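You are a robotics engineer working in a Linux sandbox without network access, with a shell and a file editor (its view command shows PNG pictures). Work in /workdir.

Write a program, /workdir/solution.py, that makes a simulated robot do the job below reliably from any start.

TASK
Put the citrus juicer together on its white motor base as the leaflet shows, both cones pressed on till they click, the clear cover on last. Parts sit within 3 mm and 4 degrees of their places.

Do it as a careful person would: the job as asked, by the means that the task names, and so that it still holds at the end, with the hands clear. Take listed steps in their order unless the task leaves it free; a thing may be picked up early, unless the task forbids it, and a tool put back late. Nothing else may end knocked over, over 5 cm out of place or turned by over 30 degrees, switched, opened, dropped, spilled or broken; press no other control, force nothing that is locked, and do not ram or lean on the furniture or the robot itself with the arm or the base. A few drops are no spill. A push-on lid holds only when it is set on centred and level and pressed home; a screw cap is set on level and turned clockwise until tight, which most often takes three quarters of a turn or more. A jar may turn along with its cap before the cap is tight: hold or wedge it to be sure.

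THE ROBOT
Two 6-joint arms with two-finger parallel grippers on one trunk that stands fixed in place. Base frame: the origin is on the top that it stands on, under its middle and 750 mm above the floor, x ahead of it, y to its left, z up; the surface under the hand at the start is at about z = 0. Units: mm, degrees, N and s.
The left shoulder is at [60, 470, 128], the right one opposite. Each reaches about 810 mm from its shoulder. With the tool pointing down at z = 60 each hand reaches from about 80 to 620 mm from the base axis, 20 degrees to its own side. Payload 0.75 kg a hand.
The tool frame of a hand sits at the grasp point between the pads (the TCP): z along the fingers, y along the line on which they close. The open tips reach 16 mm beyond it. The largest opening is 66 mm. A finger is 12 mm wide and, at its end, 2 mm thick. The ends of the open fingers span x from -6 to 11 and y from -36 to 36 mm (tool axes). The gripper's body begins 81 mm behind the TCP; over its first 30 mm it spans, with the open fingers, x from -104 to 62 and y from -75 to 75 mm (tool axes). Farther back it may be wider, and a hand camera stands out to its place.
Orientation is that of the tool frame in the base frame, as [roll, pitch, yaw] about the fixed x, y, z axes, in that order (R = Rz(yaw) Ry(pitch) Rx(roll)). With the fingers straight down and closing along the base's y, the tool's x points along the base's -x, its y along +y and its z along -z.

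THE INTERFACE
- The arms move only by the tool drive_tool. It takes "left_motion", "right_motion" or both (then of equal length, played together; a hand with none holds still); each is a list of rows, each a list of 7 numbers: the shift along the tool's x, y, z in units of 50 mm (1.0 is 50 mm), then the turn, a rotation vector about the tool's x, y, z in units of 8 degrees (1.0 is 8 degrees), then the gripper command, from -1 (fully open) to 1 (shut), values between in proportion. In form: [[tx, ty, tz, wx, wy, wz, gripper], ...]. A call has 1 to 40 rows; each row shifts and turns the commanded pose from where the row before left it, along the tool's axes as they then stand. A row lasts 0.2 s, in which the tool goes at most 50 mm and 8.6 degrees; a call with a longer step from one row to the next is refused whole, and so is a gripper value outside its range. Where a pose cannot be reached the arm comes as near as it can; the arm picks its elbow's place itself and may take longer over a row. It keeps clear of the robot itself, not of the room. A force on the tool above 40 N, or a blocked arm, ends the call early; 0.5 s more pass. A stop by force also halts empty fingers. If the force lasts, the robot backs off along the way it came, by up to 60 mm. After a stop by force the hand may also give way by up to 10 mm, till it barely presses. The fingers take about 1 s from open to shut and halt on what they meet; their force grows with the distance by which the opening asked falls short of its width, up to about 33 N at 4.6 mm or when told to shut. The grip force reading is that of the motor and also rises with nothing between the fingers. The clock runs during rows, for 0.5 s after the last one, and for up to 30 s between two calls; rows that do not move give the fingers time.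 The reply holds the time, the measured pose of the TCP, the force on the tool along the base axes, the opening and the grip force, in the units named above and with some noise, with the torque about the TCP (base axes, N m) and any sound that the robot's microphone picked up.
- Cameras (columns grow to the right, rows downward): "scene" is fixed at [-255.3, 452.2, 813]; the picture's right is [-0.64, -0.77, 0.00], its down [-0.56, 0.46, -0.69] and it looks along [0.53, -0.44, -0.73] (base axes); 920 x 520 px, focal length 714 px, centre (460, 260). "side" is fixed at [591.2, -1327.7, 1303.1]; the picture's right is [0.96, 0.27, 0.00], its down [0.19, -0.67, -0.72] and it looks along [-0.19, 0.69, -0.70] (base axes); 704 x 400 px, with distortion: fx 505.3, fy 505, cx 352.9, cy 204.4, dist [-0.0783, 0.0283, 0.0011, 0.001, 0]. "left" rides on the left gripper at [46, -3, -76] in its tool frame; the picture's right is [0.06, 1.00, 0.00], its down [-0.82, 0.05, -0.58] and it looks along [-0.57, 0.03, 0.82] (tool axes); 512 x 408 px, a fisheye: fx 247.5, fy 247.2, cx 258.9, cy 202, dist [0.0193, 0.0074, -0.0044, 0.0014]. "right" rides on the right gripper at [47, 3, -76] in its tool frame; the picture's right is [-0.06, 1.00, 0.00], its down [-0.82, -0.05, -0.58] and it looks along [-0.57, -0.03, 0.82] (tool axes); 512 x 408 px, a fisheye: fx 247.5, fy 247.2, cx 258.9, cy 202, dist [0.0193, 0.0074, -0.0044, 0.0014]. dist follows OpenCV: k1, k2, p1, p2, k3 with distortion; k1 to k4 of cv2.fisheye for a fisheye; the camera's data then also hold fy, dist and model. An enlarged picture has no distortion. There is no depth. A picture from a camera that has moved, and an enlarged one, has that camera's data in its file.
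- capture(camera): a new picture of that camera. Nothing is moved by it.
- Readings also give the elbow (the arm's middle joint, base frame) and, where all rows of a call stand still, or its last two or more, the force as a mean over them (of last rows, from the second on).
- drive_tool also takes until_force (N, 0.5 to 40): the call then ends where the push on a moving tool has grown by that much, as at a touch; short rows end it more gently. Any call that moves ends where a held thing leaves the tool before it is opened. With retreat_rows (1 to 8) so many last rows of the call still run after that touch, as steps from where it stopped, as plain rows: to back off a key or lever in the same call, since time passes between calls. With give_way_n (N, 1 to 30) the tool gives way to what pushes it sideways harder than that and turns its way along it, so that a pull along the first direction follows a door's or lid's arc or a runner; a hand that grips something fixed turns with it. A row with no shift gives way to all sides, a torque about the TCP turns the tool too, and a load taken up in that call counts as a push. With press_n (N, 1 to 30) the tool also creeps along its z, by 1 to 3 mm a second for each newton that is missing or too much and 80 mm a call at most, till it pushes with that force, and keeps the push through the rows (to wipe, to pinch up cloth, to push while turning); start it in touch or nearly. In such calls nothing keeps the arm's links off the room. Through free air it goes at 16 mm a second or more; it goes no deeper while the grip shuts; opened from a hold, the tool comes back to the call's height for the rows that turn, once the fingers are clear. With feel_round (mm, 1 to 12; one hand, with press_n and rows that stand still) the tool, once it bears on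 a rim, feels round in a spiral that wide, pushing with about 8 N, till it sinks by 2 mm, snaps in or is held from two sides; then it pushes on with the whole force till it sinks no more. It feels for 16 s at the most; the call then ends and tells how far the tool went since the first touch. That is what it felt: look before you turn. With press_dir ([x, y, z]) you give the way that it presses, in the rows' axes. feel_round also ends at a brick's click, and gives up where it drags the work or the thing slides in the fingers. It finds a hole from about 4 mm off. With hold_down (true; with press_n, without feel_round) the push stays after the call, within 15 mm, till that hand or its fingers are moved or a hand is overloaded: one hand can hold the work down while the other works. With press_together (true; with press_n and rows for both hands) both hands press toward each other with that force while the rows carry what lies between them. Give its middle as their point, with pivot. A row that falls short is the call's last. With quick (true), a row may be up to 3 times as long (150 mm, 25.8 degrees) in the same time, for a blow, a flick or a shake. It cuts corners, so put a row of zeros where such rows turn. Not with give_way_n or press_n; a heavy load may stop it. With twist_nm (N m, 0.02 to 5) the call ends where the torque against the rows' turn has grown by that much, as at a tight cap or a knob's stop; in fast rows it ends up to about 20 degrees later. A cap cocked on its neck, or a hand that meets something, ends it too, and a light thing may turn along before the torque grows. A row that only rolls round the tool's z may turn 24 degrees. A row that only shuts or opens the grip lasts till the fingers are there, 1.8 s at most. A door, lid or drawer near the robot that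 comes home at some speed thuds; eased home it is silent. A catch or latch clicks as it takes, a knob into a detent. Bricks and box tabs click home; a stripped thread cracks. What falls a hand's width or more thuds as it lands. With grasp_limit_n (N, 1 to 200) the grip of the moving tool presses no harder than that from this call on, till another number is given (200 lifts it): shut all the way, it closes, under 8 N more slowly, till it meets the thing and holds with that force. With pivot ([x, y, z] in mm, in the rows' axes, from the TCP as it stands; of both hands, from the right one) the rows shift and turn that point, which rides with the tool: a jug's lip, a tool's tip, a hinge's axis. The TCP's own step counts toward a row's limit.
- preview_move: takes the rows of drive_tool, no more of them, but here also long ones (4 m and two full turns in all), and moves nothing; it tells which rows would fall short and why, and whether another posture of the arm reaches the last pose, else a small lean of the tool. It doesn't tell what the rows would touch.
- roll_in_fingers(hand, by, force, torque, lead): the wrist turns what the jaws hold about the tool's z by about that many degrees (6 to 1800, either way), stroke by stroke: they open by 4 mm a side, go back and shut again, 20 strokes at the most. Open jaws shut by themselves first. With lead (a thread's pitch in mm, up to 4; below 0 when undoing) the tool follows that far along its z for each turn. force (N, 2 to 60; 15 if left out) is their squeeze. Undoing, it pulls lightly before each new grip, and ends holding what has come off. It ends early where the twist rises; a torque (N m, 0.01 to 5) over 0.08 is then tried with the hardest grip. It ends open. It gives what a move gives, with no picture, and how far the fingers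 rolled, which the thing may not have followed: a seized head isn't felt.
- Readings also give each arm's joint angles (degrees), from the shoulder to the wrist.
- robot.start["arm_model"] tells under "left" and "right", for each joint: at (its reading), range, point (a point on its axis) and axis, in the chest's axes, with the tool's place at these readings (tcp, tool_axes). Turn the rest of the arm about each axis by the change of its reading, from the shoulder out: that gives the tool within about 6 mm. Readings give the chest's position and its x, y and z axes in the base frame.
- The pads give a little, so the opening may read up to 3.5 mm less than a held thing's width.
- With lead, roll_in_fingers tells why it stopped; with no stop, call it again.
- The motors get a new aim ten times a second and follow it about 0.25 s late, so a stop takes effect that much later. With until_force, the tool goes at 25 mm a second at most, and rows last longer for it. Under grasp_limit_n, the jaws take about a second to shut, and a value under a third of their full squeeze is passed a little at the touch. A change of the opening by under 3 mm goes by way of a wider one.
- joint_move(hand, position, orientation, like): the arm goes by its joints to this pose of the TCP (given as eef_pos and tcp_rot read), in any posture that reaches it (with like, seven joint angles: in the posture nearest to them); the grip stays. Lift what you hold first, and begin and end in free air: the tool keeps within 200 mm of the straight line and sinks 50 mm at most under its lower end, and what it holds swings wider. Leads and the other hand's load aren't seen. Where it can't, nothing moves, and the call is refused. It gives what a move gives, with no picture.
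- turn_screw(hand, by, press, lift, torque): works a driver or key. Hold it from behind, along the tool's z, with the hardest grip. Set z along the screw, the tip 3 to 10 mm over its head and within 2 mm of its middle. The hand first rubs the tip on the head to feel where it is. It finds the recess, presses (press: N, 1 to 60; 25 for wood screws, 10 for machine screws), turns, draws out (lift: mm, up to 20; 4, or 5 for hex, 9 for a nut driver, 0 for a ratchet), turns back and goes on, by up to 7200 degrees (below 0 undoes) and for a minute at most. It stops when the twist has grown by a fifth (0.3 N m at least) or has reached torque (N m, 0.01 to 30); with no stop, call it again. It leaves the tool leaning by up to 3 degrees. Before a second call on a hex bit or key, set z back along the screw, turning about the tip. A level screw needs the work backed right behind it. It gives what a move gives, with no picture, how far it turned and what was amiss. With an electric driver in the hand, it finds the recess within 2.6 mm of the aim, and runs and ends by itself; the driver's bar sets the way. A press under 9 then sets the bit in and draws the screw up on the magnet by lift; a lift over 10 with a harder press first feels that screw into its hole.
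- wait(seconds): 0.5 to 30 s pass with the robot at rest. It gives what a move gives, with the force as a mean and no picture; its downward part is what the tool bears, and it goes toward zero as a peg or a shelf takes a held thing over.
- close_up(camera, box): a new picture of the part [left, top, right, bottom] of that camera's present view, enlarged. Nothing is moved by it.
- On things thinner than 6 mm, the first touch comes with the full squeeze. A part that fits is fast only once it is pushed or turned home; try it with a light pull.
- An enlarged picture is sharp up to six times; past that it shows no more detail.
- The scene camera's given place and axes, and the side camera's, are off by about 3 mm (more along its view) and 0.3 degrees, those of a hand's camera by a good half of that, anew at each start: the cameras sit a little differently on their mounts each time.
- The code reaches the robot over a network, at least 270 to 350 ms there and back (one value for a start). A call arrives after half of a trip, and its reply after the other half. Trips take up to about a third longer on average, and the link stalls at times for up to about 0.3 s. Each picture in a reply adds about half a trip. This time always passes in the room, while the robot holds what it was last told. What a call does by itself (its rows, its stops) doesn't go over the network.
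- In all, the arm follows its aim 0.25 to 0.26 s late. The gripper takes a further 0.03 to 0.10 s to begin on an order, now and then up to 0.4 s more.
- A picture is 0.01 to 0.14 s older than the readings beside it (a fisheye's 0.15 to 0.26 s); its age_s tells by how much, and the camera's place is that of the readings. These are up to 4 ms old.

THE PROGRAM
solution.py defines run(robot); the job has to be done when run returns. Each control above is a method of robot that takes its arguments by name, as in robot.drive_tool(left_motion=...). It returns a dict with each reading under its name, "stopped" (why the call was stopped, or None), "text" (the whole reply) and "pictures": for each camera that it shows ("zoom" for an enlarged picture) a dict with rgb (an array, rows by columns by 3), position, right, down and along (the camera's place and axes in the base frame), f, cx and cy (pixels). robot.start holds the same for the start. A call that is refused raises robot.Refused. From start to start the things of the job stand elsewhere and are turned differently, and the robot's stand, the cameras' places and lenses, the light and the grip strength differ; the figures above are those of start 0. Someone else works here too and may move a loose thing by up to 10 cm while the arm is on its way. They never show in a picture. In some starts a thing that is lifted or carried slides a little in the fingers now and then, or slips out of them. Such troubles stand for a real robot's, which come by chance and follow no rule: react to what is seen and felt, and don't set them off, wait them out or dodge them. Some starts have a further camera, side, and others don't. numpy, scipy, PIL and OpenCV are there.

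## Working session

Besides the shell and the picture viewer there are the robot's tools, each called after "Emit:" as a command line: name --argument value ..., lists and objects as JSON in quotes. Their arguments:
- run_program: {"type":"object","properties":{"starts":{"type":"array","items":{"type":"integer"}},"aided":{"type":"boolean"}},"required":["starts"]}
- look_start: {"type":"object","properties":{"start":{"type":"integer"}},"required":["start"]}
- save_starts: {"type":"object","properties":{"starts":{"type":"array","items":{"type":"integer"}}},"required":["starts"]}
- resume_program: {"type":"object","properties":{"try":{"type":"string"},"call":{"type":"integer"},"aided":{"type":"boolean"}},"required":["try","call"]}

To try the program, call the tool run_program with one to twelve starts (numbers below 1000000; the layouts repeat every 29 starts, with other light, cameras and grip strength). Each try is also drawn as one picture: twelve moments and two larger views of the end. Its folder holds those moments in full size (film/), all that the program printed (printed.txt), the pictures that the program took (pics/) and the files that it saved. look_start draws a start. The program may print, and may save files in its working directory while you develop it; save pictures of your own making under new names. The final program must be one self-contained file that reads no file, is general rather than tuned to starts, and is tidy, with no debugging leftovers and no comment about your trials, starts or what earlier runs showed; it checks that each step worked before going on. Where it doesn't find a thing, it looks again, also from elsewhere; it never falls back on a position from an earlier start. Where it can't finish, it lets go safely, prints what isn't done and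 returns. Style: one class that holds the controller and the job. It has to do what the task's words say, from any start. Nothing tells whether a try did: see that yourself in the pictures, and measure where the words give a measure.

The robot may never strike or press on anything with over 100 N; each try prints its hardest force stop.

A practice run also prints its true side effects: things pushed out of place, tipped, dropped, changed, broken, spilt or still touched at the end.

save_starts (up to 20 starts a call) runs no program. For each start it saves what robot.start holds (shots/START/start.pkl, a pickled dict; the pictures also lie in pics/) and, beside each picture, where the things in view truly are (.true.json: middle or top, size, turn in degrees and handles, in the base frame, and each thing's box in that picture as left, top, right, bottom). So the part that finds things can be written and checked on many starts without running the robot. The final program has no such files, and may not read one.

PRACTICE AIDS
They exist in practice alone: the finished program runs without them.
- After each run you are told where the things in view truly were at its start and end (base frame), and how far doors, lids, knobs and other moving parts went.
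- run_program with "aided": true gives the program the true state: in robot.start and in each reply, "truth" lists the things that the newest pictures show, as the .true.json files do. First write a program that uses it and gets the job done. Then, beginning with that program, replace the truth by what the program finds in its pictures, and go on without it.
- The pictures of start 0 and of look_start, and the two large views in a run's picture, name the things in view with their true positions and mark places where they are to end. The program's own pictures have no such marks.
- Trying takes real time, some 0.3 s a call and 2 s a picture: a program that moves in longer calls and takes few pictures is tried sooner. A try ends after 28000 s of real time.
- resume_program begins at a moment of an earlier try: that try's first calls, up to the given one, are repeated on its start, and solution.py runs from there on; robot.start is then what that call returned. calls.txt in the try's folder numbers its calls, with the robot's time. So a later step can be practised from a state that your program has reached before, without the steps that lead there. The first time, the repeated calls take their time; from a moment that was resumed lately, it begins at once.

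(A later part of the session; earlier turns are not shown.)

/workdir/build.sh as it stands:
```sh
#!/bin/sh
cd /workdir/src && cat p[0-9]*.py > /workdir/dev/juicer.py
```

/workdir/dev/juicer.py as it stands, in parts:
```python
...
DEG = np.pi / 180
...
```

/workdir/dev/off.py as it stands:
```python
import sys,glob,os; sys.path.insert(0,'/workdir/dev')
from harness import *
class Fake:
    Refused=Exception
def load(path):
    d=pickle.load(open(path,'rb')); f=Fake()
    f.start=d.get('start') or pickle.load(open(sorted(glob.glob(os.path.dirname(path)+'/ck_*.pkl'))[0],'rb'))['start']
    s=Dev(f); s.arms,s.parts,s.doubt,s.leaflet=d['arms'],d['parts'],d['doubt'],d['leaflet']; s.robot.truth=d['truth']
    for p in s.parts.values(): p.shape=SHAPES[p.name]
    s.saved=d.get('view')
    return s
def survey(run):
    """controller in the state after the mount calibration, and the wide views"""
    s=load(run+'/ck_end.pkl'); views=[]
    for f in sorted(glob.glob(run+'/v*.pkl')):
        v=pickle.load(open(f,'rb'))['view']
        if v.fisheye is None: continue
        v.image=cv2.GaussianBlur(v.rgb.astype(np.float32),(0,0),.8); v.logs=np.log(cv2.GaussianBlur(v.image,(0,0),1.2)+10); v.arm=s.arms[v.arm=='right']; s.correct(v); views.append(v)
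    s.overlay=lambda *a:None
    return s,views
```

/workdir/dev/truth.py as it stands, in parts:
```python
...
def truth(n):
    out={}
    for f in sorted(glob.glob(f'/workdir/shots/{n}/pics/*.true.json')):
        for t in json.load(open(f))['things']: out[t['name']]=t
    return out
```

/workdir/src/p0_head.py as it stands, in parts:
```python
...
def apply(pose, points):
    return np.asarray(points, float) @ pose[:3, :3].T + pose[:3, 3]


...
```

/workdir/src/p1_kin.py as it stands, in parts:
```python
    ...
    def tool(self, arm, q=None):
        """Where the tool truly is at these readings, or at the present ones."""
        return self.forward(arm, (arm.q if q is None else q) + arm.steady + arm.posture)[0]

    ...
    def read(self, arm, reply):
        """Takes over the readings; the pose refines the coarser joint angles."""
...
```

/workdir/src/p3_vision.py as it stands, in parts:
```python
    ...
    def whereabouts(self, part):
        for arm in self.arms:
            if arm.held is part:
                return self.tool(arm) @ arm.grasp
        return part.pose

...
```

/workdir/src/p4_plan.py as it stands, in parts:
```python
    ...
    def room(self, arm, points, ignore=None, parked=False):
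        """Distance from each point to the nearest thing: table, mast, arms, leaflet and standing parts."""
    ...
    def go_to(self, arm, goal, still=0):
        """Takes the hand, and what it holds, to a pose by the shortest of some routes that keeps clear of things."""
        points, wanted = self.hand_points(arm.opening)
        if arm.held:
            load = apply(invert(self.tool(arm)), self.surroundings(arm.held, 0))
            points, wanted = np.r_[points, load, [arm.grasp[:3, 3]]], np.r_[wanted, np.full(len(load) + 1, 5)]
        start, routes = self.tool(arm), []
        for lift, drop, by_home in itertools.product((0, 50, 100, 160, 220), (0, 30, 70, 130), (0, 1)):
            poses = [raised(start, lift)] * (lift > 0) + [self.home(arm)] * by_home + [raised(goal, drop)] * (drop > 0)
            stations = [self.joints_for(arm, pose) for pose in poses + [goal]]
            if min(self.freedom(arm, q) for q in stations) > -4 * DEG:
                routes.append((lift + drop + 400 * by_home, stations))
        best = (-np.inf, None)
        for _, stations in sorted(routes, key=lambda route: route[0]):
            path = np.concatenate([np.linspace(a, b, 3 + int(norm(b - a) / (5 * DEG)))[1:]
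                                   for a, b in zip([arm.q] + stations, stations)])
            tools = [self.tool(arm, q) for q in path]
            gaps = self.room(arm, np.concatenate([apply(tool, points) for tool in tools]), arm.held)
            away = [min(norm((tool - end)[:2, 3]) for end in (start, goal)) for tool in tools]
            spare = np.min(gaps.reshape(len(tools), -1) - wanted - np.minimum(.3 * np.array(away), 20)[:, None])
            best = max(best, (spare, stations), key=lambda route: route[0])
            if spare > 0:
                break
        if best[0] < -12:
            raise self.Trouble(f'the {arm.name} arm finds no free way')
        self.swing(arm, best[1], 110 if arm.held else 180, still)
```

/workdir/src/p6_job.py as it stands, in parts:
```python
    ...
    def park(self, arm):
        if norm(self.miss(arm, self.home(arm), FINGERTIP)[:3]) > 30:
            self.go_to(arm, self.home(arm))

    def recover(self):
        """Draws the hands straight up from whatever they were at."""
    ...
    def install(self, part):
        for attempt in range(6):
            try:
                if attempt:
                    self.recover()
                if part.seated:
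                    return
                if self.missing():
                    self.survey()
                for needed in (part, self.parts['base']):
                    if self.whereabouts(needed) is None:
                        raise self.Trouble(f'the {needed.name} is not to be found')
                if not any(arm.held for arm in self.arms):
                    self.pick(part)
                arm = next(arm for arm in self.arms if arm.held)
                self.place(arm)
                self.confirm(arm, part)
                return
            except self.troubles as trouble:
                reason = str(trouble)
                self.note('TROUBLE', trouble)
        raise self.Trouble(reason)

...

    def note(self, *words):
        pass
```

View /workdir/runs/019_start43/film.png

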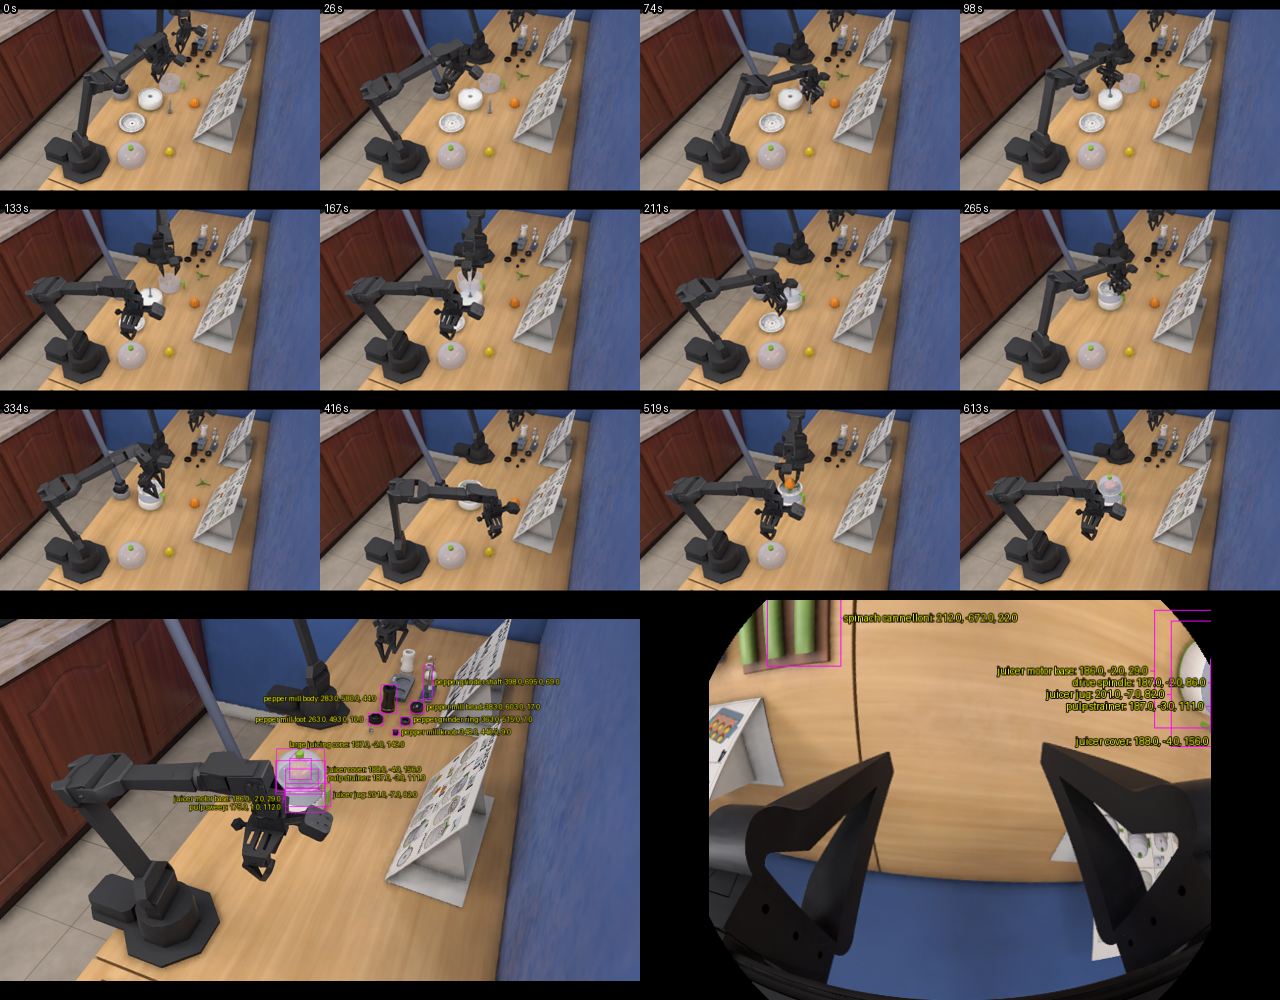

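```bash
cd /workdir; cat > /tmp/t.py <<'E'
import sys; sys.path.insert(0,'/workdir/dev')
from off import *
s=load('runs/019_start43/ck_trouble154.pkl')
for a in s.arms:
    print(a.name,s.tool(a)[:3,3],a.q/DEG,a.opening, a.held and s.whereabouts(a.held)[:3,3])
print(s.robot.truth['sweep'])
E
python3 /tmp/t.py; sed -n 148,160p runs/019_start43/calls.txt | cut -c1-200; grep -h -E "DONE|!!|TROUBLE|release" runs/019_start44/log.txt | cut -c1-160; ls runs/019_start43/film; cat shots/0/pics/*scene*.true.json | head -60
```

```text
left [430.2 202.6 104.5] [38.1 17.9 89.8 -5.3 66.7 26.8] 0.1 [394.6 209.   84.9]
right [ 309.8 -431.   288.2] [  8.8 -19.3  98.5  -0.8 101.8  -1.5] 66.3 None
{'name': 'pulp sweep', 'centre': [414.0, 267.0, 8.0], 'size': [78.0, 90.0, 15.0], 'yaw': -123.0, 'tilt': 0, 'foot_top_z': [0.0, 15.0]}
148 291.8 s drive_tool
149 293.1 s drive_tool
150 294.9 s drive_tool
151 297.5 s drive_tool
152 297.8 s capture
153 302.2 s drive_tool
154 303.3 s joint_move
155 305.2 s drive_tool
156 306.9 s drive_tool
157 310.2 s drive_tool
158 312.0 s drive_tool
159 315.5 s drive_tool
160 315.9 s capture
[52 109s]   release spindle [0.8 1.2 0.7]
[57 116s] DONE spindle est [ 0.9  1.8 38. ] true [-1.  0. 38.] 0
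[107 196s]   release jug [0.4 0.3 0.9]
[112 204s] DONE jug est [ 0.2 -1.  52.1] true [ 0.2 -1.5 52. ] 0
[155 275s]   release strainer [-0.5 -0.2  0.5]
[160 282s] DONE strainer est [ -0.9  -0.7 100.1] true [  0.  -1. 100.] 0
[197 350s]   release sweep [ 0.1 -0.4  1.4]
[202 357s] DONE sweep est [ -0.4  -0.3 104. ] true [ -0.4  -1.1 104. ] 0
[234 420s] !! drive_tool None ['heard: snap']
[236 421s]   release small cone [6.2 1.8 1.2]
[241 427s] DONE small cone est [  0.4  -0.2 122.1] true [  1.  -1. 122.] 0
[277 493s] !! drive_tool None ['heard: snap']
[278 493s]   release large cone [-0.1 -0.7 -0.1]
[282 497s] DONE large cone est [  0.1   0.6 124.9] true [  1.   0. 125.] 0
[309 552s]   release cover [0.4 0.1 0.4]
[314 559s] DONE cover est [  0.3  -0.8 115.4] true [  1.  -1. 116.] 0
00_0s.png
01_26s.png
02_74s.png
03_98s.png
04_133s.png
05_167s.png
06_211s.png
07_265s.png
08_334s.png
09_416s.png
10_519s.png
11_613s.png
{"time_s": 0.0, "things": [{"name": "juicer motor base", "centre": [212.0, -51.0, 29.0], "size": [136.0, 136.0, 58.0], "yaw": -91.0, "tilt": 0, "foot_top_z": [0.0, 58.0], "box": [471, 246, 566, 340]}, {"name": "drive spindle", "centre": [356.0, -89.0, 48.0], "size": [23.0, 23.0, 97.0], "yaw": 125.0, "tilt": 0, "foot_top_z": [0.0, 97.0], "box": [467, 194, 481, 245]}, {"name": "juicer jug", "centre": [172.0, 145.0, 30.0], "size": [161.0, 129.0, 60.0], "yaw": 172.0, "tilt": 0, "foot_top_z": [0.0, 60.0], "box": [384, 326, 486, 444]}, {"name": "pulp strainer", "centre": [152.0, -261.0, 11.0], "size": [135.0, 135.0, 22.0], "yaw": 89.0, "tilt": 0, "foot_top_z": [0.0, 22.0], "box": [599, 225, 687, 290]}, {"name": "pulp sweep", "centre": [441.0, 241.0, 8.0], "size": [78.0, 90.0, 15.0], "yaw": -65.0, "tilt": 0, "foot_top_z": [0.0, 15.0], "box": [255, 288, 282, 338]}, {"name":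 "juicer cover", "centre": [413.0, -415.0, 40.0], "size": [130.0, 130.0, 80.0], "yaw": 104.0, "tilt": 0, "foot_top_z": [0.0, 80.0], "box": [552, 106, 623, 167]}, {"name": "small juicing cone", "centre": [285.0, -167.0, 17.0], "size": [46.0, 44.0, 34.0], "yaw": -94.0, "tilt": 0, "foot_top_z": [0.0, 34.0], "box": [525, 226, 553, 253]}, {"name": "large juicing cone", "centre": [342.0, 26.0, 24.0], "size": [58.0, 58.0, 48.0], "yaw": 93.0, "tilt": 0, "foot_top_z": [0.0, 48.0], "box": [403, 254, 441, 294]}, {"name": "leaflet", "centre": [512.0, -50.0, 133.0], "size": [420.0, 193.0, 265.0], "yaw": -92.0, "tilt": 0, "foot_top_z": [0.0, 265.0], "box": [234, 22, 526, 290]}, {"name": "pepper mill knob", "centre": [298.0, 390.0, 9.0], "size": [20.0, 20.0, 17.0], "yaw": 90.0, "tilt": 0, "foot_top_z": [0.0, 17.0], "box": [208, 422, 225, 440]}, {"name": "mill spring", "centre": [218.0, 370.0, 8.0], "size": [13.0, 13.0, 16.0], "yaw": 90.0, "tilt": 0, "foot_top_z": [0.0, 16.0], "box": [255, 458, 268, 474]}, {"name": "pepper mill foot", "centre": [213.0, 443.0, 10.0], "size": [52.0, 52.0, 19.0], "yaw": 90.0, "tilt": 0, "foot_top_z": [0.0, 19.0], "box": [214, 483, 232, 519]}, {"name": "pepper grinder ring", "centre": [313.0, 465.0, 7.0], "size": [37.0, 37.0, 14.0], "yaw": 90.0, "tilt": 0, "foot_top_z": [0.0, 14.0]}, {"name": "pepper mill body", "centre": [233.0, 530.0, 44.0], "size": [52.0, 52.0, 88.0], "yaw": 90.0, "tilt": 0, "foot_top_z": [0.0, 88.0], "box": [80, 488, 147, 520]}, {"name": "pepper mill head", "centre": [333.0, 553.0, 17.0], "size": [48.0, 48.0, 34.0], "yaw": -90.0, "tilt": 0, "foot_top_z": [0.0, 34.0], "box": [51, 464, 98, 506]}]}
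```

View /workdir/start0/pics/000_scene.png

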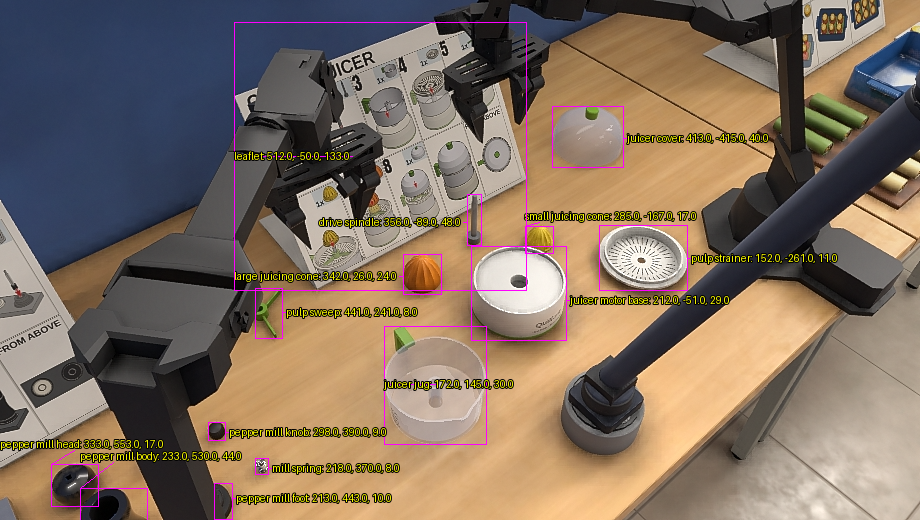

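```bash
cd /workdir; python3 - <<'E'
import json,glob
for i in range(29):
    t={}
    for f in glob.glob('shots/%d/pics/*.true.json'%i):
        for x in json.load(open(f))['things']: t[x['name']]=x
    g=lambda n:t.get(n,{}).get('yaw')
    print(i,'base',t['juicer motor base']['centre'][:2],g('juicer motor base'),'leaf',g('leaflet'),'jug',g('juicer jug'),'sweep',g('pulp sweep'),'spindle',g('drive spindle'),'str',g('pulp strainer'),'cov',g('juicer cover'),'cones',g('small juicing cone'),g('large juicing cone'))
E
ls pics | head -80; ls runs/003_start27 runs/003_start27/pics runs/004_start0/pics | head -60
```

```text
0 base [212.0, -51.0] -91.0 leaf -92.0 jug 172.0 sweep -65.0 spindle 125.0 str 89.0 cov 104.0 cones -94.0 93.0
1 base [203.0, 18.0] -89.0 leaf -86.0 jug -177.0 sweep -107.0 spindle 58.0 str -18.0 cov -24.0 cones -63.0 -161.0
2 base [204.0, -54.0] 173.0 leaf -105.0 jug -175.0 sweep 52.0 spindle 83.0 str 90.0 cov 177.0 cones 42.0 92.0
3 base [225.0, -37.0] -87.0 leaf -93.0 jug -176.0 sweep 26.0 spindle 71.0 str -37.0 cov -177.0 cones 71.0 -33.0
4 base [173.0, 21.0] 16.0 leaf -95.0 jug -12.0 sweep 50.0 spindle 106.0 str 89.0 cov -133.0 cones -10.0 38.0
5 base [199.0, -58.0] -88.0 leaf -101.0 jug 175.0 sweep 106.0 spindle 78.0 str 88.0 cov 110.0 cones -71.0 76.0
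6 base [238.0, -56.0] -90.0 leaf -100.0 jug -67.0 sweep -173.0 spindle 115.0 str 114.0 cov 19.0 cones 8.0 103.0
7 base [215.0, -59.0] -93.0 leaf -85.0 jug 163.0 sweep -19.0 spindle 85.0 str 138.0 cov -147.0 cones 37.0 89.0
8 base [291.0, 18.0] -91.0 leaf -88.0 jug -180.0 sweep -176.0 spindle 95.0 str -105.0 cov 31.0 cones 171.0 113.0
9 base [206.0, -41.0] 179.0 leaf -97.0 jug 161.0 sweep 82.0 spindle 63.0 str 101.0 cov -125.0 cones -85.0 -2.0
10 base [280.0, 4.0] -86.0 leaf -98.0 jug 178.0 sweep -180.0 spindle 82.0 str 2.0 cov -52.0 cones -88.0 76.0
11 base [260.0, 5.0] -92.0 leaf -89.0 jug -86.0 sweep 108.0 spindle 108.0 str 44.0 cov 118.0 cones -151.0 84.0
12 base [204.0, -60.0] -175.0 leaf -91.0 jug -172.0 sweep 174.0 spindle 105.0 str 95.0 cov 128.0 cones 5.0 103.0
13 base [217.0, -45.0] -96.0 leaf -96.0 jug 87.0 sweep -36.0 spindle 59.0 str -53.0 cov 10.0 cones -119.0 63.0
14 base [186.0, -2.0] -85.0 leaf -94.0 jug -174.0 sweep -99.0 spindle 58.0 str 97.0 cov 73.0 cones -94.0 89.0
15 base [262.0, -67.0] -83.0 leaf -93.0 jug 177.0 sweep -87.0 spindle 54.0 str 163.0 cov -133.0 cones 122.0 107.0
16 base [258.0, -36.0] 6.0 leaf -89.0 jug -149.0 sweep -90.0 spindle 77.0 str 69.0 cov 171.0 cones -91.0 92.0
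17 base [243.0, -45.0] -90.0 leaf -98.0 jug -172.0 sweep 88.0 spindle 88.0 str 94.0 cov 141.0 cones 83.0 93.0
18 base [241.0, -1.0] -3.0 leaf -99.0 jug -179.0 sweep 94.0 spindle 88.0 str 100.0 cov 52.0 cones 68.0 90.0
19 base [213.0, -64.0] -95.0 leaf -89.0 jug 172.0 sweep -173.0 spindle 84.0 str 90.0 cov 127.0 cones 50.0 102.0
20 base [224.0, -54.0] -90.0 leaf -86.0 jug 169.0 sweep 65.0 spindle 79.0 str 91.0 cov 156.0 cones 169.0 89.0
21 base [237.0, -53.0] -91.0 leaf -80.0 jug 166.0 sweep 92.0 spindle 73.0 str 96.0 cov 179.0 cones 111.0 79.0
22 base [189.0, -104.0] 3.0 leaf -90.0 jug 163.0 sweep -62.0 spindle 118.0 str 84.0 cov 27.0 cones -148.0 71.0
23 base [167.0, -41.0] 83.0 leaf -90.0 jug 170.0 sweep 4.0 spindle 108.0 str 98.0 cov -123.0 cones -41.0 86.0
24 base [273.0, -4.0] -91.0 leaf -98.0 jug 169.0 sweep 54.0 spindle 118.0 str 73.0 cov 149.0 cones 144.0 90.0
25 base [252.0, -12.0] -96.0 leaf None jug -166.0 sweep -94.0 spindle 69.0 str -103.0 cov 159.0 cones -71.0 103.0
26 base [206.0, -37.0] -85.0 leaf -94.0 jug 175.0 sweep 96.0 spindle 112.0 str 86.0 cov -170.0 cones 92.0 98.0
27 base [247.0, 71.0] -90.0 leaf None jug 29.0 sweep -2.0 spindle 82.0 str 92.0 cov -6.0 cones 66.0 143.0
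28 base [222.0, -77.0] -79.0 leaf -96.0 jug -145.0 sweep -75.0 spindle 83.0 str -176.0 cov 61.0 cones 166.0 -150.0
b.png
g_base.png
g_cover.png
g_jug.png
g_large.png
g_small.png
g_spindle.png
g_strainer.png
g_sweep.png
m.png
scenes_0.png
scenes_12.png
scenes_18.png
scenes_24.png
scenes_6.png
runs/003_start27:
calls.txt
film
film.png
pics
printed.txt
solution.py
z_base.png
z_cones.png
z_cover.png
z_jug.png
z_leaf.png
z_leafA.png
z_leafB.png
z_leafC.png
z_leafD.png
z_spin.png
z_str.png
z_sweep.png

runs/003_start27/pics:
000_left.json
000_left.png
000_right.json
000_right.png
000_scene.json
000_scene.png
000_side.json
000_side.png
001_zoom.json
001_zoom.png
002_zoom.json
002_zoom.png
003_zoom.json
003_zoom.png
004_zoom.json
004_zoom.png
005_zoom.json
005_zoom.png
006_zoom.json
006_zoom.png
007_zoom.json
007_zoom.png
009_zoom.json
009_zoom.png
010_zoom.json
010_zoom.png
011_zoom.json
011_zoom.png
012_zoom.json
012_zoom.png
013_zoom.json
013_zoom.png

runs/004_start0/pics:
000_left.json
000_left.png
000_right.json
000_right.png
000_scene.json
```

```bash
cd /workdir; python3 - <<'E'
import re
p='src/p4_plan.py'; s=open(p).read()
old=s[s.index("        best = (-np.inf, None)\n        for _, stations in sorted(routes"):s.index("        if best[0] < -12:")]
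new='''        best, at_start = (-np.inf, None), self.room(arm, apply(start, points), arm.held)
        for _, stations in sorted(routes, key=lambda route: route[0]):
            path = np.concatenate([np.linspace(a, b, 3 + int(norm(b - a) / (5 * DEG)))[1:]
                                   for a, b in zip([arm.q] + stations, stations)])
            tools = np.array([self.tool(arm, q) for q in path])
            gaps = self.room(arm, np.concatenate([apply(tool, points) for tool in tools]), arm.held)
            gone, to_go = (norm((tools - end)[:, :2, 3], axis=1)[:, None] for end in (start, goal))
            needed = np.minimum(np.minimum(wanted, at_start) + .3 * gone, wanted + np.minimum(.3 * to_go, 20))
            spare = np.min(gaps.reshape(len(tools), -1) - needed)
            best = max(best, (spare, stations), key=lambda route: route[0])
            if spare > -.5:
                break
'''
s=s.replace(old,new); open(p,'w').write(s)
p='src/p6_job.py'; s=open(p).read()
old=s[s.index("        self.recover()\n        for arm in self.arms:\n            self.park(arm)\n\n    def note"):s.index("    def note")]
new='''        try:
            self.recover()
            for arm in self.arms:
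                self.park(arm)
        except self.troubles as trouble:
            print(f'The hands are not parked: {trouble}.')

'''
s=s.replace(old,new); open(p,'w').write(s)
E
./build.sh; cat > /tmp/t.py <<'E'
import sys; sys.path.insert(0,'/workdir/dev')
from off import *
for r in ('40','41'):
    s=load('runs/019_start%s/ck_trouble2.pkl'%r)
    s.swing=lambda arm,st,*a:(print(arm.name,[s.tool(arm,q)[:3,3] for q in st]),setattr(arm,'q',st[-1]))
    for a in s.arms: s.park(a)
E
python3 /tmp/t.py
```

```text
left [array([313.8, 429.3, 286. ])]
right [array([ 313.8, -429.3,  286. ])]
left [array([313.7, 429.5, 286. ])]
right [array([ 313.7, -429.1,  286. ])]
```

Emit:
run_program --starts '[40,41,45,46,47,48,49,50]' --aided true

```text
start 40: the program ran to its end; ended at 881 s after 449 calls; force stops 0; side effects: none; picture: runs/020_start40/film.png
truly, at the start (base frame, mm): juicer motor base middle [260.0, 5.0, 29.0], turned -92.0 degrees; drive spindle middle [432.0, 41.0, 48.0], turned 108.0 degrees; juicer jug middle [133.0, 202.0, 30.0], turned -86.0 degrees; pulp strainer middle [222.0, -218.0, 11.0], turned 44.0 degrees; pulp sweep middle [524.0, 349.0, 8.0], turned 108.0 degrees; juicer cover middle [464.0, -405.0, 40.0], turned 118.0 degrees; small juicing cone middle [393.0, -149.0, 17.0], turned -151.0 degrees; large juicing cone middle [333.0, 185.0, 24.0], turned 84.0 degrees; leaflet middle [583.0, -65.0, 133.0], turned -89.0 degrees; mill spring middle [268.0, 420.0, 8.0], turned 90.0 degrees; pepper mill knob middle [348.0, 440.0, 9.0], turned 90.0 degrees; pepper mill foot middle [263.0, 493.0, 10.0], turned 90.0 degrees; pepper grinder ring middle [363.0, 515.0, 7.0], turned 90.0 degrees
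truly, at the end (base frame, mm): juicer motor base middle [260.0, 5.0, 29.0], turned -92.0 degrees; drive spindle middle [260.0, 5.0, 86.0], turned 81.0 degrees; juicer jug middle [257.0, 20.0, 82.0], turned -80.0 degrees; pulp strainer middle [259.0, 5.0, 111.0], turned 64.0 degrees; pulp sweep middle [266.0, 15.0, 112.0], turned 60.0 degrees; juicer cover middle [259.0, 3.0, 156.0], turned -172.0 degrees; small juicing cone middle [260.0, 5.0, 139.0], turned -130.0 degrees; large juicing cone middle [260.0, 5.0, 149.0], turned 71.0 degrees; pepper mill knob middle [348.0, 440.0, 9.0], turned 90.0 degrees; mill spring middle [268.0, 420.0, 8.0], turned 90.0 degrees; pepper mill body middle [283.0, 580.0, 44.0], turned 90.0 degrees; pepper mill foot middle [263.0, 493.0, 10.0], turned 90.0 degrees; pepper grinder ring middle [363.0, 515.0, 7.0], turned 90.0 degrees; pepper mill head middle [383.0, 603.0, 17.0], turned -90.0 degrees; pepper grinder shaft middle [398.0, 695.0, 69.0], turned -90.0 degrees; spinach cannelloni middle [212.0, -672.0, 22.0], turned -91.0 degrees
[31 82s] TROUBLE the spindle is not between the fingers
[53 132s] TROUBLE the spindle is no longer where it stood
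[82 193s] TROUBLE the spindle is not between the fingers
[112 255s] TROUBLE the spindle is not between the fingers
[134 303s] TROUBLE the spindle is no longer where it stood
[375 732s] !! drive_tool None ['heard: snap']
[413 805s] !! drive_tool None ['heard: snap']

start 41: the program ran to its end; ended at 548 s after 296 calls; force stops 0; side effects: none; picture: runs/020_start41/film.png
truly, at the start (base frame, mm): juicer motor base middle [204.0, -60.0, 29.0], turned -175.0 degrees; drive spindle middle [326.0, -53.0, 48.0], turned 105.0 degrees; juicer jug middle [304.0, 139.0, 30.0], turned -172.0 degrees; pulp strainer middle [183.0, -222.0, 11.0], turned 95.0 degrees; pulp sweep middle [295.0, 286.0, 8.0], turned 174.0 degrees; juicer cover middle [295.0, -457.0, 40.0], turned 128.0 degrees; small juicing cone middle [364.0, -168.0, 17.0], turned 5.0 degrees; large juicing cone middle [365.0, 16.0, 24.0], turned 103.0 degrees; leaflet middle [528.0, -158.0, 133.0], turned -91.0 degrees; pepper mill knob middle [298.0, 390.0, 9.0], turned 90.0 degrees; mill spring middle [218.0, 370.0, 8.0], turned 90.0 degrees; pepper mill foot middle [213.0, 443.0, 10.0], turned 90.0 degrees; pepper grinder ring middle [313.0, 465.0, 7.0], turned 90.0 degrees; pepper mill body middle [233.0, 530.0, 44.0], turned 90.0 degrees
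truly, at the end (base frame, mm): juicer motor base middle [204.0, -60.0, 29.0], turned -175.0 degrees; drive spindle middle [204.0, -60.0, 86.0], turned 119.0 degrees; juicer jug middle [219.0, -63.0, 82.0], turned 166.0 degrees; pulp strainer middle [204.0, -59.0, 111.0], turned 94.0 degrees; pulp sweep middle [192.0, -56.0, 112.0], turned 165.0 degrees; juicer cover middle [203.0, -59.0, 156.0], turned -153.0 degrees; small juicing cone middle [204.0, -60.0, 139.0], turned 31.0 degrees; large juicing cone middle [204.0, -60.0, 149.0], turned 120.0 degrees; pepper mill body middle [233.0, 530.0, 44.0], turned 90.0 degrees; pepper grinder ring middle [313.0, 465.0, 7.0], turned 90.0 degrees; pepper mill knob middle [298.0, 390.0, 9.0], turned 90.0 degrees; pepper mill head middle [333.0, 553.0, 17.0], turned -90.0 degrees; pepper mill foot middle [213.0, 443.0, 10.0], turned 90.0 degrees; mill spring middle [218.0, 370.0, 8.0], turned 90.0 degrees; pepper grinder shaft middle [348.0, 645.0, 69.0], turned -90.0 degrees; shaft holder middle [348.0, 675.0, 6.0], turned -90.0 degrees
[213 408s] !! drive_tool None ['heard: snap']
[252 471s] !! drive_tool None ['heard: snap']

start 45: the program ran to its end; ended at 614 s after 326 calls; force stops 0; side effects: none; picture: runs/020_start45/film.png
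truly, at the start (base frame, mm): juicer motor base middle [258.0, -36.0, 29.0], turned 6.0 degrees; drive spindle middle [373.0, 15.0, 48.0], turned 77.0 degrees; juicer jug middle [233.0, 153.0, 30.0], turned -149.0 degrees; pulp strainer middle [144.0, -214.0, 11.0], turned 69.0 degrees; pulp sweep middle [342.0, 325.0, 8.0], turned -90.0 degrees; juicer cover middle [398.0, -412.0, 40.0], turned 171.0 degrees; small juicing cone middle [326.0, -200.0, 17.0], turned -91.0 degrees; large juicing cone middle [499.0, 300.0, 24.0], turned 92.0 degrees; leaflet middle [580.0, -16.0, 133.0], turned -89.0 degrees; mill spring middle [268.0, 420.0, 8.0], turned 90.0 degrees; pepper mill knob middle [348.0, 440.0, 9.0], turned 90.0 degrees; pepper mill foot middle [263.0, 493.0, 10.0], turned 90.0 degrees; pepper grinder ring middle [363.0, 515.0, 7.0], turned 90.0 degrees; pepper mill body middle [283.0, 580.0, 44.0], turned 90.0 degrees; pepper mill head middle [383.0, 603.0, 17.0], turned -90.0 degrees
truly, at the end (base frame, mm): juicer motor base middle [258.0, -36.0, 29.0], turned 6.0 degrees; drive spindle middle [258.0, -36.0, 86.0], turned 62.0 degrees; juicer jug middle [273.0, -32.0, 82.0], turned -166.0 degrees; pulp strainer middle [258.0, -36.0, 111.0], turned 73.0 degrees; pulp sweep middle [245.0, -36.0, 112.0], turned 180.0 degrees; juicer cover middle [257.0, -36.0, 156.0], turned -127.0 degrees; small juicing cone middle [258.0, -36.0, 139.0], turned -51.0 degrees; large juicing cone middle [258.0, -36.0, 149.0], turned 48.0 degrees; mill spring middle [268.0, 420.0, 8.0], turned 90.0 degrees; pepper mill body middle [283.0, 580.0, 44.0], turned 90.0 degrees; pepper mill knob middle [348.0, 440.0, 9.0], turned 90.0 degrees; pepper mill foot middle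 [263.0, 493.0, 10.0], turned 90.0 degrees; pepper grinder ring middle [363.0, 515.0, 7.0], turned 90.0 degrees; pepper mill head middle [383.0, 603.0, 17.0], turned -90.0 degrees; pepper grinder shaft middle [398.0, 695.0, 69.0], turned -90.0 degrees; spinach cannelloni middle [212.0, -672.0, 22.0], turned -91.0 degrees
[213 399s] TROUBLE the small cone is no longer where it stood
[258 484s] !! drive_tool None ['heard: snap']
[292 547s] !! drive_tool None ['heard: snap']

start 46: the program ran to its end; ended at 594 s after 314 calls; force stops 0; side effects: none; picture: runs/020_start46/film.png
truly, at the start (base frame, mm): juicer motor base middle [243.0, -45.0, 29.0], turned -90.0 degrees; drive spindle middle [357.0, -29.0, 48.0], turned 88.0 degrees; juicer jug middle [269.0, 149.0, 30.0], turned -172.0 degrees; pulp strainer middle [220.0, -211.0, 11.0], turned 94.0 degrees; pulp sweep middle [187.0, 305.0, 8.0], turned 88.0 degrees; juicer cover middle [332.0, -392.0, 40.0], turned 141.0 degrees; small juicing cone middle [346.0, -158.0, 17.0], turned 83.0 degrees; large juicing cone middle [366.0, 31.0, 24.0], turned 93.0 degrees; leaflet middle [540.0, -38.0, 133.0], turned -98.0 degrees; mill spring middle [218.0, 370.0, 8.0], turned 90.0 degrees; pepper mill knob middle [298.0, 390.0, 9.0], turned 90.0 degrees; pepper mill foot middle [213.0, 443.0, 10.0], turned 90.0 degrees; pepper grinder ring middle [313.0, 465.0, 7.0], turned 90.0 degrees; pepper mill body middle [233.0, 530.0, 44.0], turned 90.0 degrees; pepper mill head middle [333.0, 553.0, 17.0], turned -90.0 degrees
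truly, at the end (base frame, mm): juicer motor base middle [243.0, -45.0, 29.0], turned -90.0 degrees; drive spindle middle [242.0, -45.0, 86.0], turned 93.0 degrees; juicer jug middle [257.0, -46.0, 82.0], turned 177.0 degrees; pulp strainer middle [241.0, -44.0, 111.0], turned 113.0 degrees; pulp sweep middle [230.0, -42.0, 112.0], turned 166.0 degrees; juicer cover middle [240.0, -45.0, 156.0], turned -178.0 degrees; small juicing cone middle [242.0, -45.0, 139.0], turned 149.0 degrees; large juicing cone middle [242.0, -45.0, 149.0], turned 66.0 degrees; pepper mill body middle [233.0, 530.0, 44.0], turned 90.0 degrees; pepper grinder ring middle [313.0, 465.0, 7.0], turned 90.0 degrees; pepper mill knob middle [298.0, 390.0, 9.0], turned 90.0 degrees; pepper mill head middle [333.0, 553.0, 17.0], turned -90.0 degrees; pepper mill foot middle [213.0, 443.0, 10.0], turned 90.0 degrees; mill spring middle [218.0, 370.0, 8.0], turned 90.0 degrees; pepper grinder shaft middle [348.0, 645.0, 69.0], turned -90.0 degrees; salt grinder shaft middle [348.0, 705.0, 69.0], turned -90.0 degrees
[65 140s] TROUBLE a part is no longer where it stood
[242 459s] !! drive_tool None ['heard: snap']
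[276 523s] !! drive_tool None ['heard: snap']

start 47: the program ran to its end; ended at 973 s after 486 calls; force stops 0; side effects: none; picture: runs/020_start47/film.png
truly, at the start (base frame, mm): juicer motor base middle [241.0, -1.0, 29.0], turned -3.0 degrees; drive spindle middle [354.0, -28.0, 48.0], turned 88.0 degrees; juicer jug middle [270.0, 165.0, 30.0], turned -179.0 degrees; pulp strainer middle [223.0, -197.0, 11.0], turned 100.0 degrees; pulp sweep middle [320.0, 328.0, 8.0], turned 94.0 degrees; juicer cover middle [266.0, -393.0, 40.0], turned 52.0 degrees; small juicing cone middle [371.0, -127.0, 17.0], turned 68.0 degrees; large juicing cone middle [406.0, 108.0, 24.0], turned 90.0 degrees; pepper mill knob middle [348.0, 440.0, 9.0], turned 90.0 degrees; mill spring middle [268.0, 420.0, 8.0], turned 90.0 degrees; leaflet middle [580.0, 20.0, 133.0], turned -99.0 degrees; pepper mill foot middle [263.0, 493.0, 10.0], turned 90.0 degrees; pepper grinder ring middle [363.0, 515.0, 7.0], turned 90.0 degrees; pepper mill body middle [283.0, 580.0, 44.0], turned 90.0 degrees; pepper mill head middle [383.0, 603.0, 17.0], turned -90.0 degrees
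truly, at the end (base frame, mm): juicer motor base middle [241.0, -1.0, 29.0], turned -3.0 degrees; drive spindle middle [241.0, -1.0, 86.0], turned 97.0 degrees; juicer jug middle [256.0, -5.0, 82.0], turned 165.0 degrees; pulp strainer middle [241.0, -1.0, 111.0], turned 111.0 degrees; pulp sweep middle [250.0, 7.0, 112.0], turned 45.0 degrees; juicer cover middle [241.0, -3.0, 156.0], turned -1.0 degrees; small juicing cone middle [241.0, -1.0, 139.0], turned 92.0 degrees; large juicing cone middle [241.0, -1.0, 149.0], turned 74.0 degrees; pepper mill knob middle [348.0, 440.0, 9.0], turned 90.0 degrees; pepper mill body middle [283.0, 580.0, 44.0], turned 90.0 degrees; pepper mill foot middle [263.0, 493.0, 10.0], turned 90.0 degrees; pepper grinder ring middle [363.0, 515.0, 7.0], turned 90.0 degrees; pepper mill head middle [383.0, 603.0, 17.0], turned -90.0 degrees; pepper grinder shaft middle [398.0, 695.0, 69.0], turned -90.0 degrees; spinach cannelloni middle [212.0, -672.0, 22.0], turned -91.0 degrees; mill caddy middle [289.0, 725.0, 9.0], turned -90.0 degrees
[411 818s] !! drive_tool None ['heard: snap']
[452 896s] !! drive_tool None ['heard: snap']

start 48: the program ran to its end; ended at 1132 s after 561 calls; force stops 0; side effects: none; picture: runs/020_start48/film.png
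truly, at the start (base frame, mm): juicer motor base middle [213.0, -64.0, 29.0], turned -95.0 degrees; drive spindle middle [390.0, -40.0, 48.0], turned 84.0 degrees; juicer jug middle [218.0, 174.0, 30.0], turned 172.0 degrees; pulp strainer middle [205.0, -236.0, 11.0], turned 90.0 degrees; pulp sweep middle [443.0, 319.0, 8.0], turned -173.0 degrees; juicer cover middle [327.0, -482.0, 40.0], turned 127.0 degrees; small juicing cone middle [346.0, -157.0, 17.0], turned 50.0 degrees; large juicing cone middle [383.0, 71.0, 24.0], turned 102.0 degrees; pepper mill knob middle [298.0, 390.0, 9.0], turned 90.0 degrees; mill spring middle [218.0, 370.0, 8.0], turned 90.0 degrees; leaflet middle [557.0, -29.0, 133.0], turned -89.0 degrees; pepper grinder ring middle [313.0, 465.0, 7.0], turned 90.0 degrees; pepper mill foot middle [213.0, 443.0, 10.0], turned 90.0 degrees; pepper mill body middle [233.0, 530.0, 44.0], turned 90.0 degrees; pepper mill head middle [333.0, 553.0, 17.0], turned -90.0 degrees
truly, at the end (base frame, mm): juicer motor base middle [213.0, -64.0, 29.0], turned -95.0 degrees; drive spindle middle [213.0, -63.0, 86.0], turned 89.0 degrees; juicer jug middle [226.0, -73.0, 82.0], turned 148.0 degrees; pulp strainer middle [214.0, -64.0, 111.0], turned 76.0 degrees; pulp sweep middle [202.0, -59.0, 112.0], turned 158.0 degrees; juicer cover middle [327.0, -482.0, 40.0], turned 127.0 degrees; small juicing cone middle [213.0, -63.0, 139.0], turned 128.0 degrees; large juicing cone middle [213.0, -63.0, 150.0], turned 64.0 degrees; pepper mill body middle [233.0, 530.0, 44.0], turned 90.0 degrees; pepper grinder ring middle [313.0, 465.0, 7.0], turned 90.0 degrees; pepper mill knob middle [298.0, 390.0, 9.0], turned 90.0 degrees; pepper mill head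 middle [333.0, 553.0, 17.0], turned -90.0 degrees; pepper mill foot middle [213.0, 443.0, 10.0], turned 90.0 degrees; mill spring middle [218.0, 370.0, 8.0], turned 90.0 degrees; pepper grinder shaft middle [348.0, 645.0, 69.0], turned -90.0 degrees; salt grinder shaft middle [348.0, 705.0, 69.0], turned -90.0 degrees
[230 443s] !! drive_tool None ['heard: snap']
[276 528s] !! drive_tool stopped in row 7 (left hand): the held thing left the tool; the commanded pose is now the measured one ['stopped in row 7 (left hand): the held thing left the tool; the commanded pose is now the measured one']
[277 529s] TROUBLE the left arm was stopped (stopped in row 7 (left hand): the held thing left the tool; the commanded pose is now the measured one)
[337 659s] TROUBLE the large cone is not to be found
[393 779s] TROUBLE the large cone is not to be found
[449 900s] TROUBLE the large cone is not to be found
[505 1020s] TROUBLE the large cone is not to be found
[561 1132s] TROUBLE the large cone is not to be found
Not in place: large cone, cover; the large cone is not to be found.

start 49: the program ran to its end; ended at 602 s after 321 calls; force stops 0; side effects: none; picture: runs/020_start49/film.png
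truly, at the start (base frame, mm): juicer motor base middle [224.0, -54.0, 29.0], turned -90.0 degrees; drive spindle middle [348.0, -42.0, 48.0], turned 79.0 degrees; juicer jug middle [328.0, 135.0, 30.0], turned 169.0 degrees; pulp strainer middle [254.0, -238.0, 11.0], turned 91.0 degrees; pulp sweep middle [329.0, 308.0, 8.0], turned 65.0 degrees; juicer cover middle [374.0, -442.0, 40.0], turned 156.0 degrees; small juicing cone middle [389.0, -166.0, 17.0], turned 169.0 degrees; large juicing cone middle [367.0, 20.0, 24.0], turned 89.0 degrees; leaflet middle [548.0, -61.0, 133.0], turned -86.0 degrees; mill spring middle [218.0, 370.0, 8.0], turned 90.0 degrees; pepper mill knob middle [298.0, 390.0, 9.0], turned 90.0 degrees; pepper mill foot middle [213.0, 443.0, 10.0], turned 90.0 degrees; pepper grinder ring middle [313.0, 465.0, 7.0], turned 90.0 degrees; pepper mill body middle [233.0, 530.0, 44.0], turned 90.0 degrees; pepper mill head middle [333.0, 553.0, 17.0], turned -90.0 degrees
truly, at the end (base frame, mm): juicer motor base middle [224.0, -54.0, 29.0], turned -90.0 degrees; drive spindle middle [225.0, -54.0, 86.0], turned 82.0 degrees; juicer jug middle [236.0, -66.0, 82.0], turned 135.0 degrees; pulp strainer middle [225.0, -55.0, 111.0], turned 117.0 degrees; pulp sweep middle [233.0, -46.0, 112.0], turned 45.0 degrees; juicer cover middle [224.0, -56.0, 156.0], turned -147.0 degrees; small juicing cone middle [225.0, -54.0, 139.0], turned 110.0 degrees; large juicing cone middle [225.0, -54.0, 149.0], turned 104.0 degrees; pepper mill body middle [233.0, 530.0, 44.0], turned 90.0 degrees; pepper grinder ring middle [313.0, 465.0, 7.0], turned 90.0 degrees; pepper mill knob middle [298.0, 390.0, 9.0], turned 90.0 degrees; pepper mill head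 middle [333.0, 553.0, 17.0], turned -90.0 degrees; pepper grinder shaft middle [348.0, 645.0, 69.0], turned -90.0 degrees; salt grinder shaft middle [348.0, 705.0, 69.0], turned -90.0 degrees; leaflet middle [516.0, 675.0, 133.0], turned -90.0 degrees; mill caddy middle [239.0, 675.0, 9.0], turned -90.0 degrees
[203 378s] TROUBLE the small cone is no longer where it stood
[245 465s] !! drive_tool None ['heard: snap']
[286 536s] !! drive_tool None ['heard: snap']

start 50: the program ran to its end; ended at 561 s after 293 calls; force stops 0; side effects: none; picture: runs/020_start50/film.png
truly, at the start (base frame, mm): juicer motor base middle [237.0, -53.0, 29.0], turned -91.0 degrees; drive spindle middle [297.0, -163.0, 48.0], turned 73.0 degrees; juicer jug middle [211.0, 157.0, 30.0], turned 166.0 degrees; pulp strainer middle [181.0, -246.0, 11.0], turned 96.0 degrees; pulp sweep middle [373.0, 330.0, 8.0], turned 92.0 degrees; juicer cover middle [378.0, -407.0, 40.0], turned 179.0 degrees; small juicing cone middle [367.0, -142.0, 17.0], turned 111.0 degrees; large juicing cone middle [355.0, 19.0, 24.0], turned 79.0 degrees; leaflet middle [547.0, -45.0, 133.0], turned -80.0 degrees; mill spring middle [218.0, 370.0, 8.0], turned 90.0 degrees; pepper mill knob middle [298.0, 390.0, 9.0], turned 90.0 degrees; pepper mill foot middle [213.0, 443.0, 10.0], turned 90.0 degrees; pepper grinder ring middle [313.0, 465.0, 7.0], turned 90.0 degrees; pepper mill body middle [233.0, 530.0, 44.0], turned 90.0 degrees; pepper mill head middle [333.0, 553.0, 17.0], turned -90.0 degrees
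truly, at the end (base frame, mm): juicer motor base middle [237.0, -53.0, 29.0], turned -91.0 degrees; drive spindle middle [236.0, -52.0, 86.0], turned 92.0 degrees; juicer jug middle [249.0, -61.0, 82.0], turned 149.0 degrees; pulp strainer middle [235.0, -52.0, 111.0], turned 85.0 degrees; pulp sweep middle [245.0, -44.0, 112.0], turned 44.0 degrees; juicer cover middle [236.0, -53.0, 156.0], turned -132.0 degrees; small juicing cone middle [236.0, -52.0, 139.0], turned -148.0 degrees; large juicing cone middle [236.0, -52.0, 149.0], turned 93.0 degrees; pepper mill body middle [233.0, 530.0, 44.0], turned 90.0 degrees; pepper grinder ring middle [313.0, 465.0, 7.0], turned 90.0 degrees; pepper mill knob middle [298.0, 390.0, 9.0], turned 90.0 degrees; pepper mill head middle [333.0, 553.0, 17.0], turned -90.0 degrees; pepper mill foot middle [213.0, 443.0, 10.0], turned 90.0 degrees; mill spring middle [218.0, 370.0, 8.0], turned 90.0 degrees; pepper grinder shaft middle [348.0, 645.0, 69.0], turned -90.0 degrees; salt grinder shaft middle [348.0, 705.0, 69.0], turned -90.0 degrees
[211 412s] !! drive_tool None ['heard: snap']
[246 478s] !! drive_tool None ['heard: snap']
```

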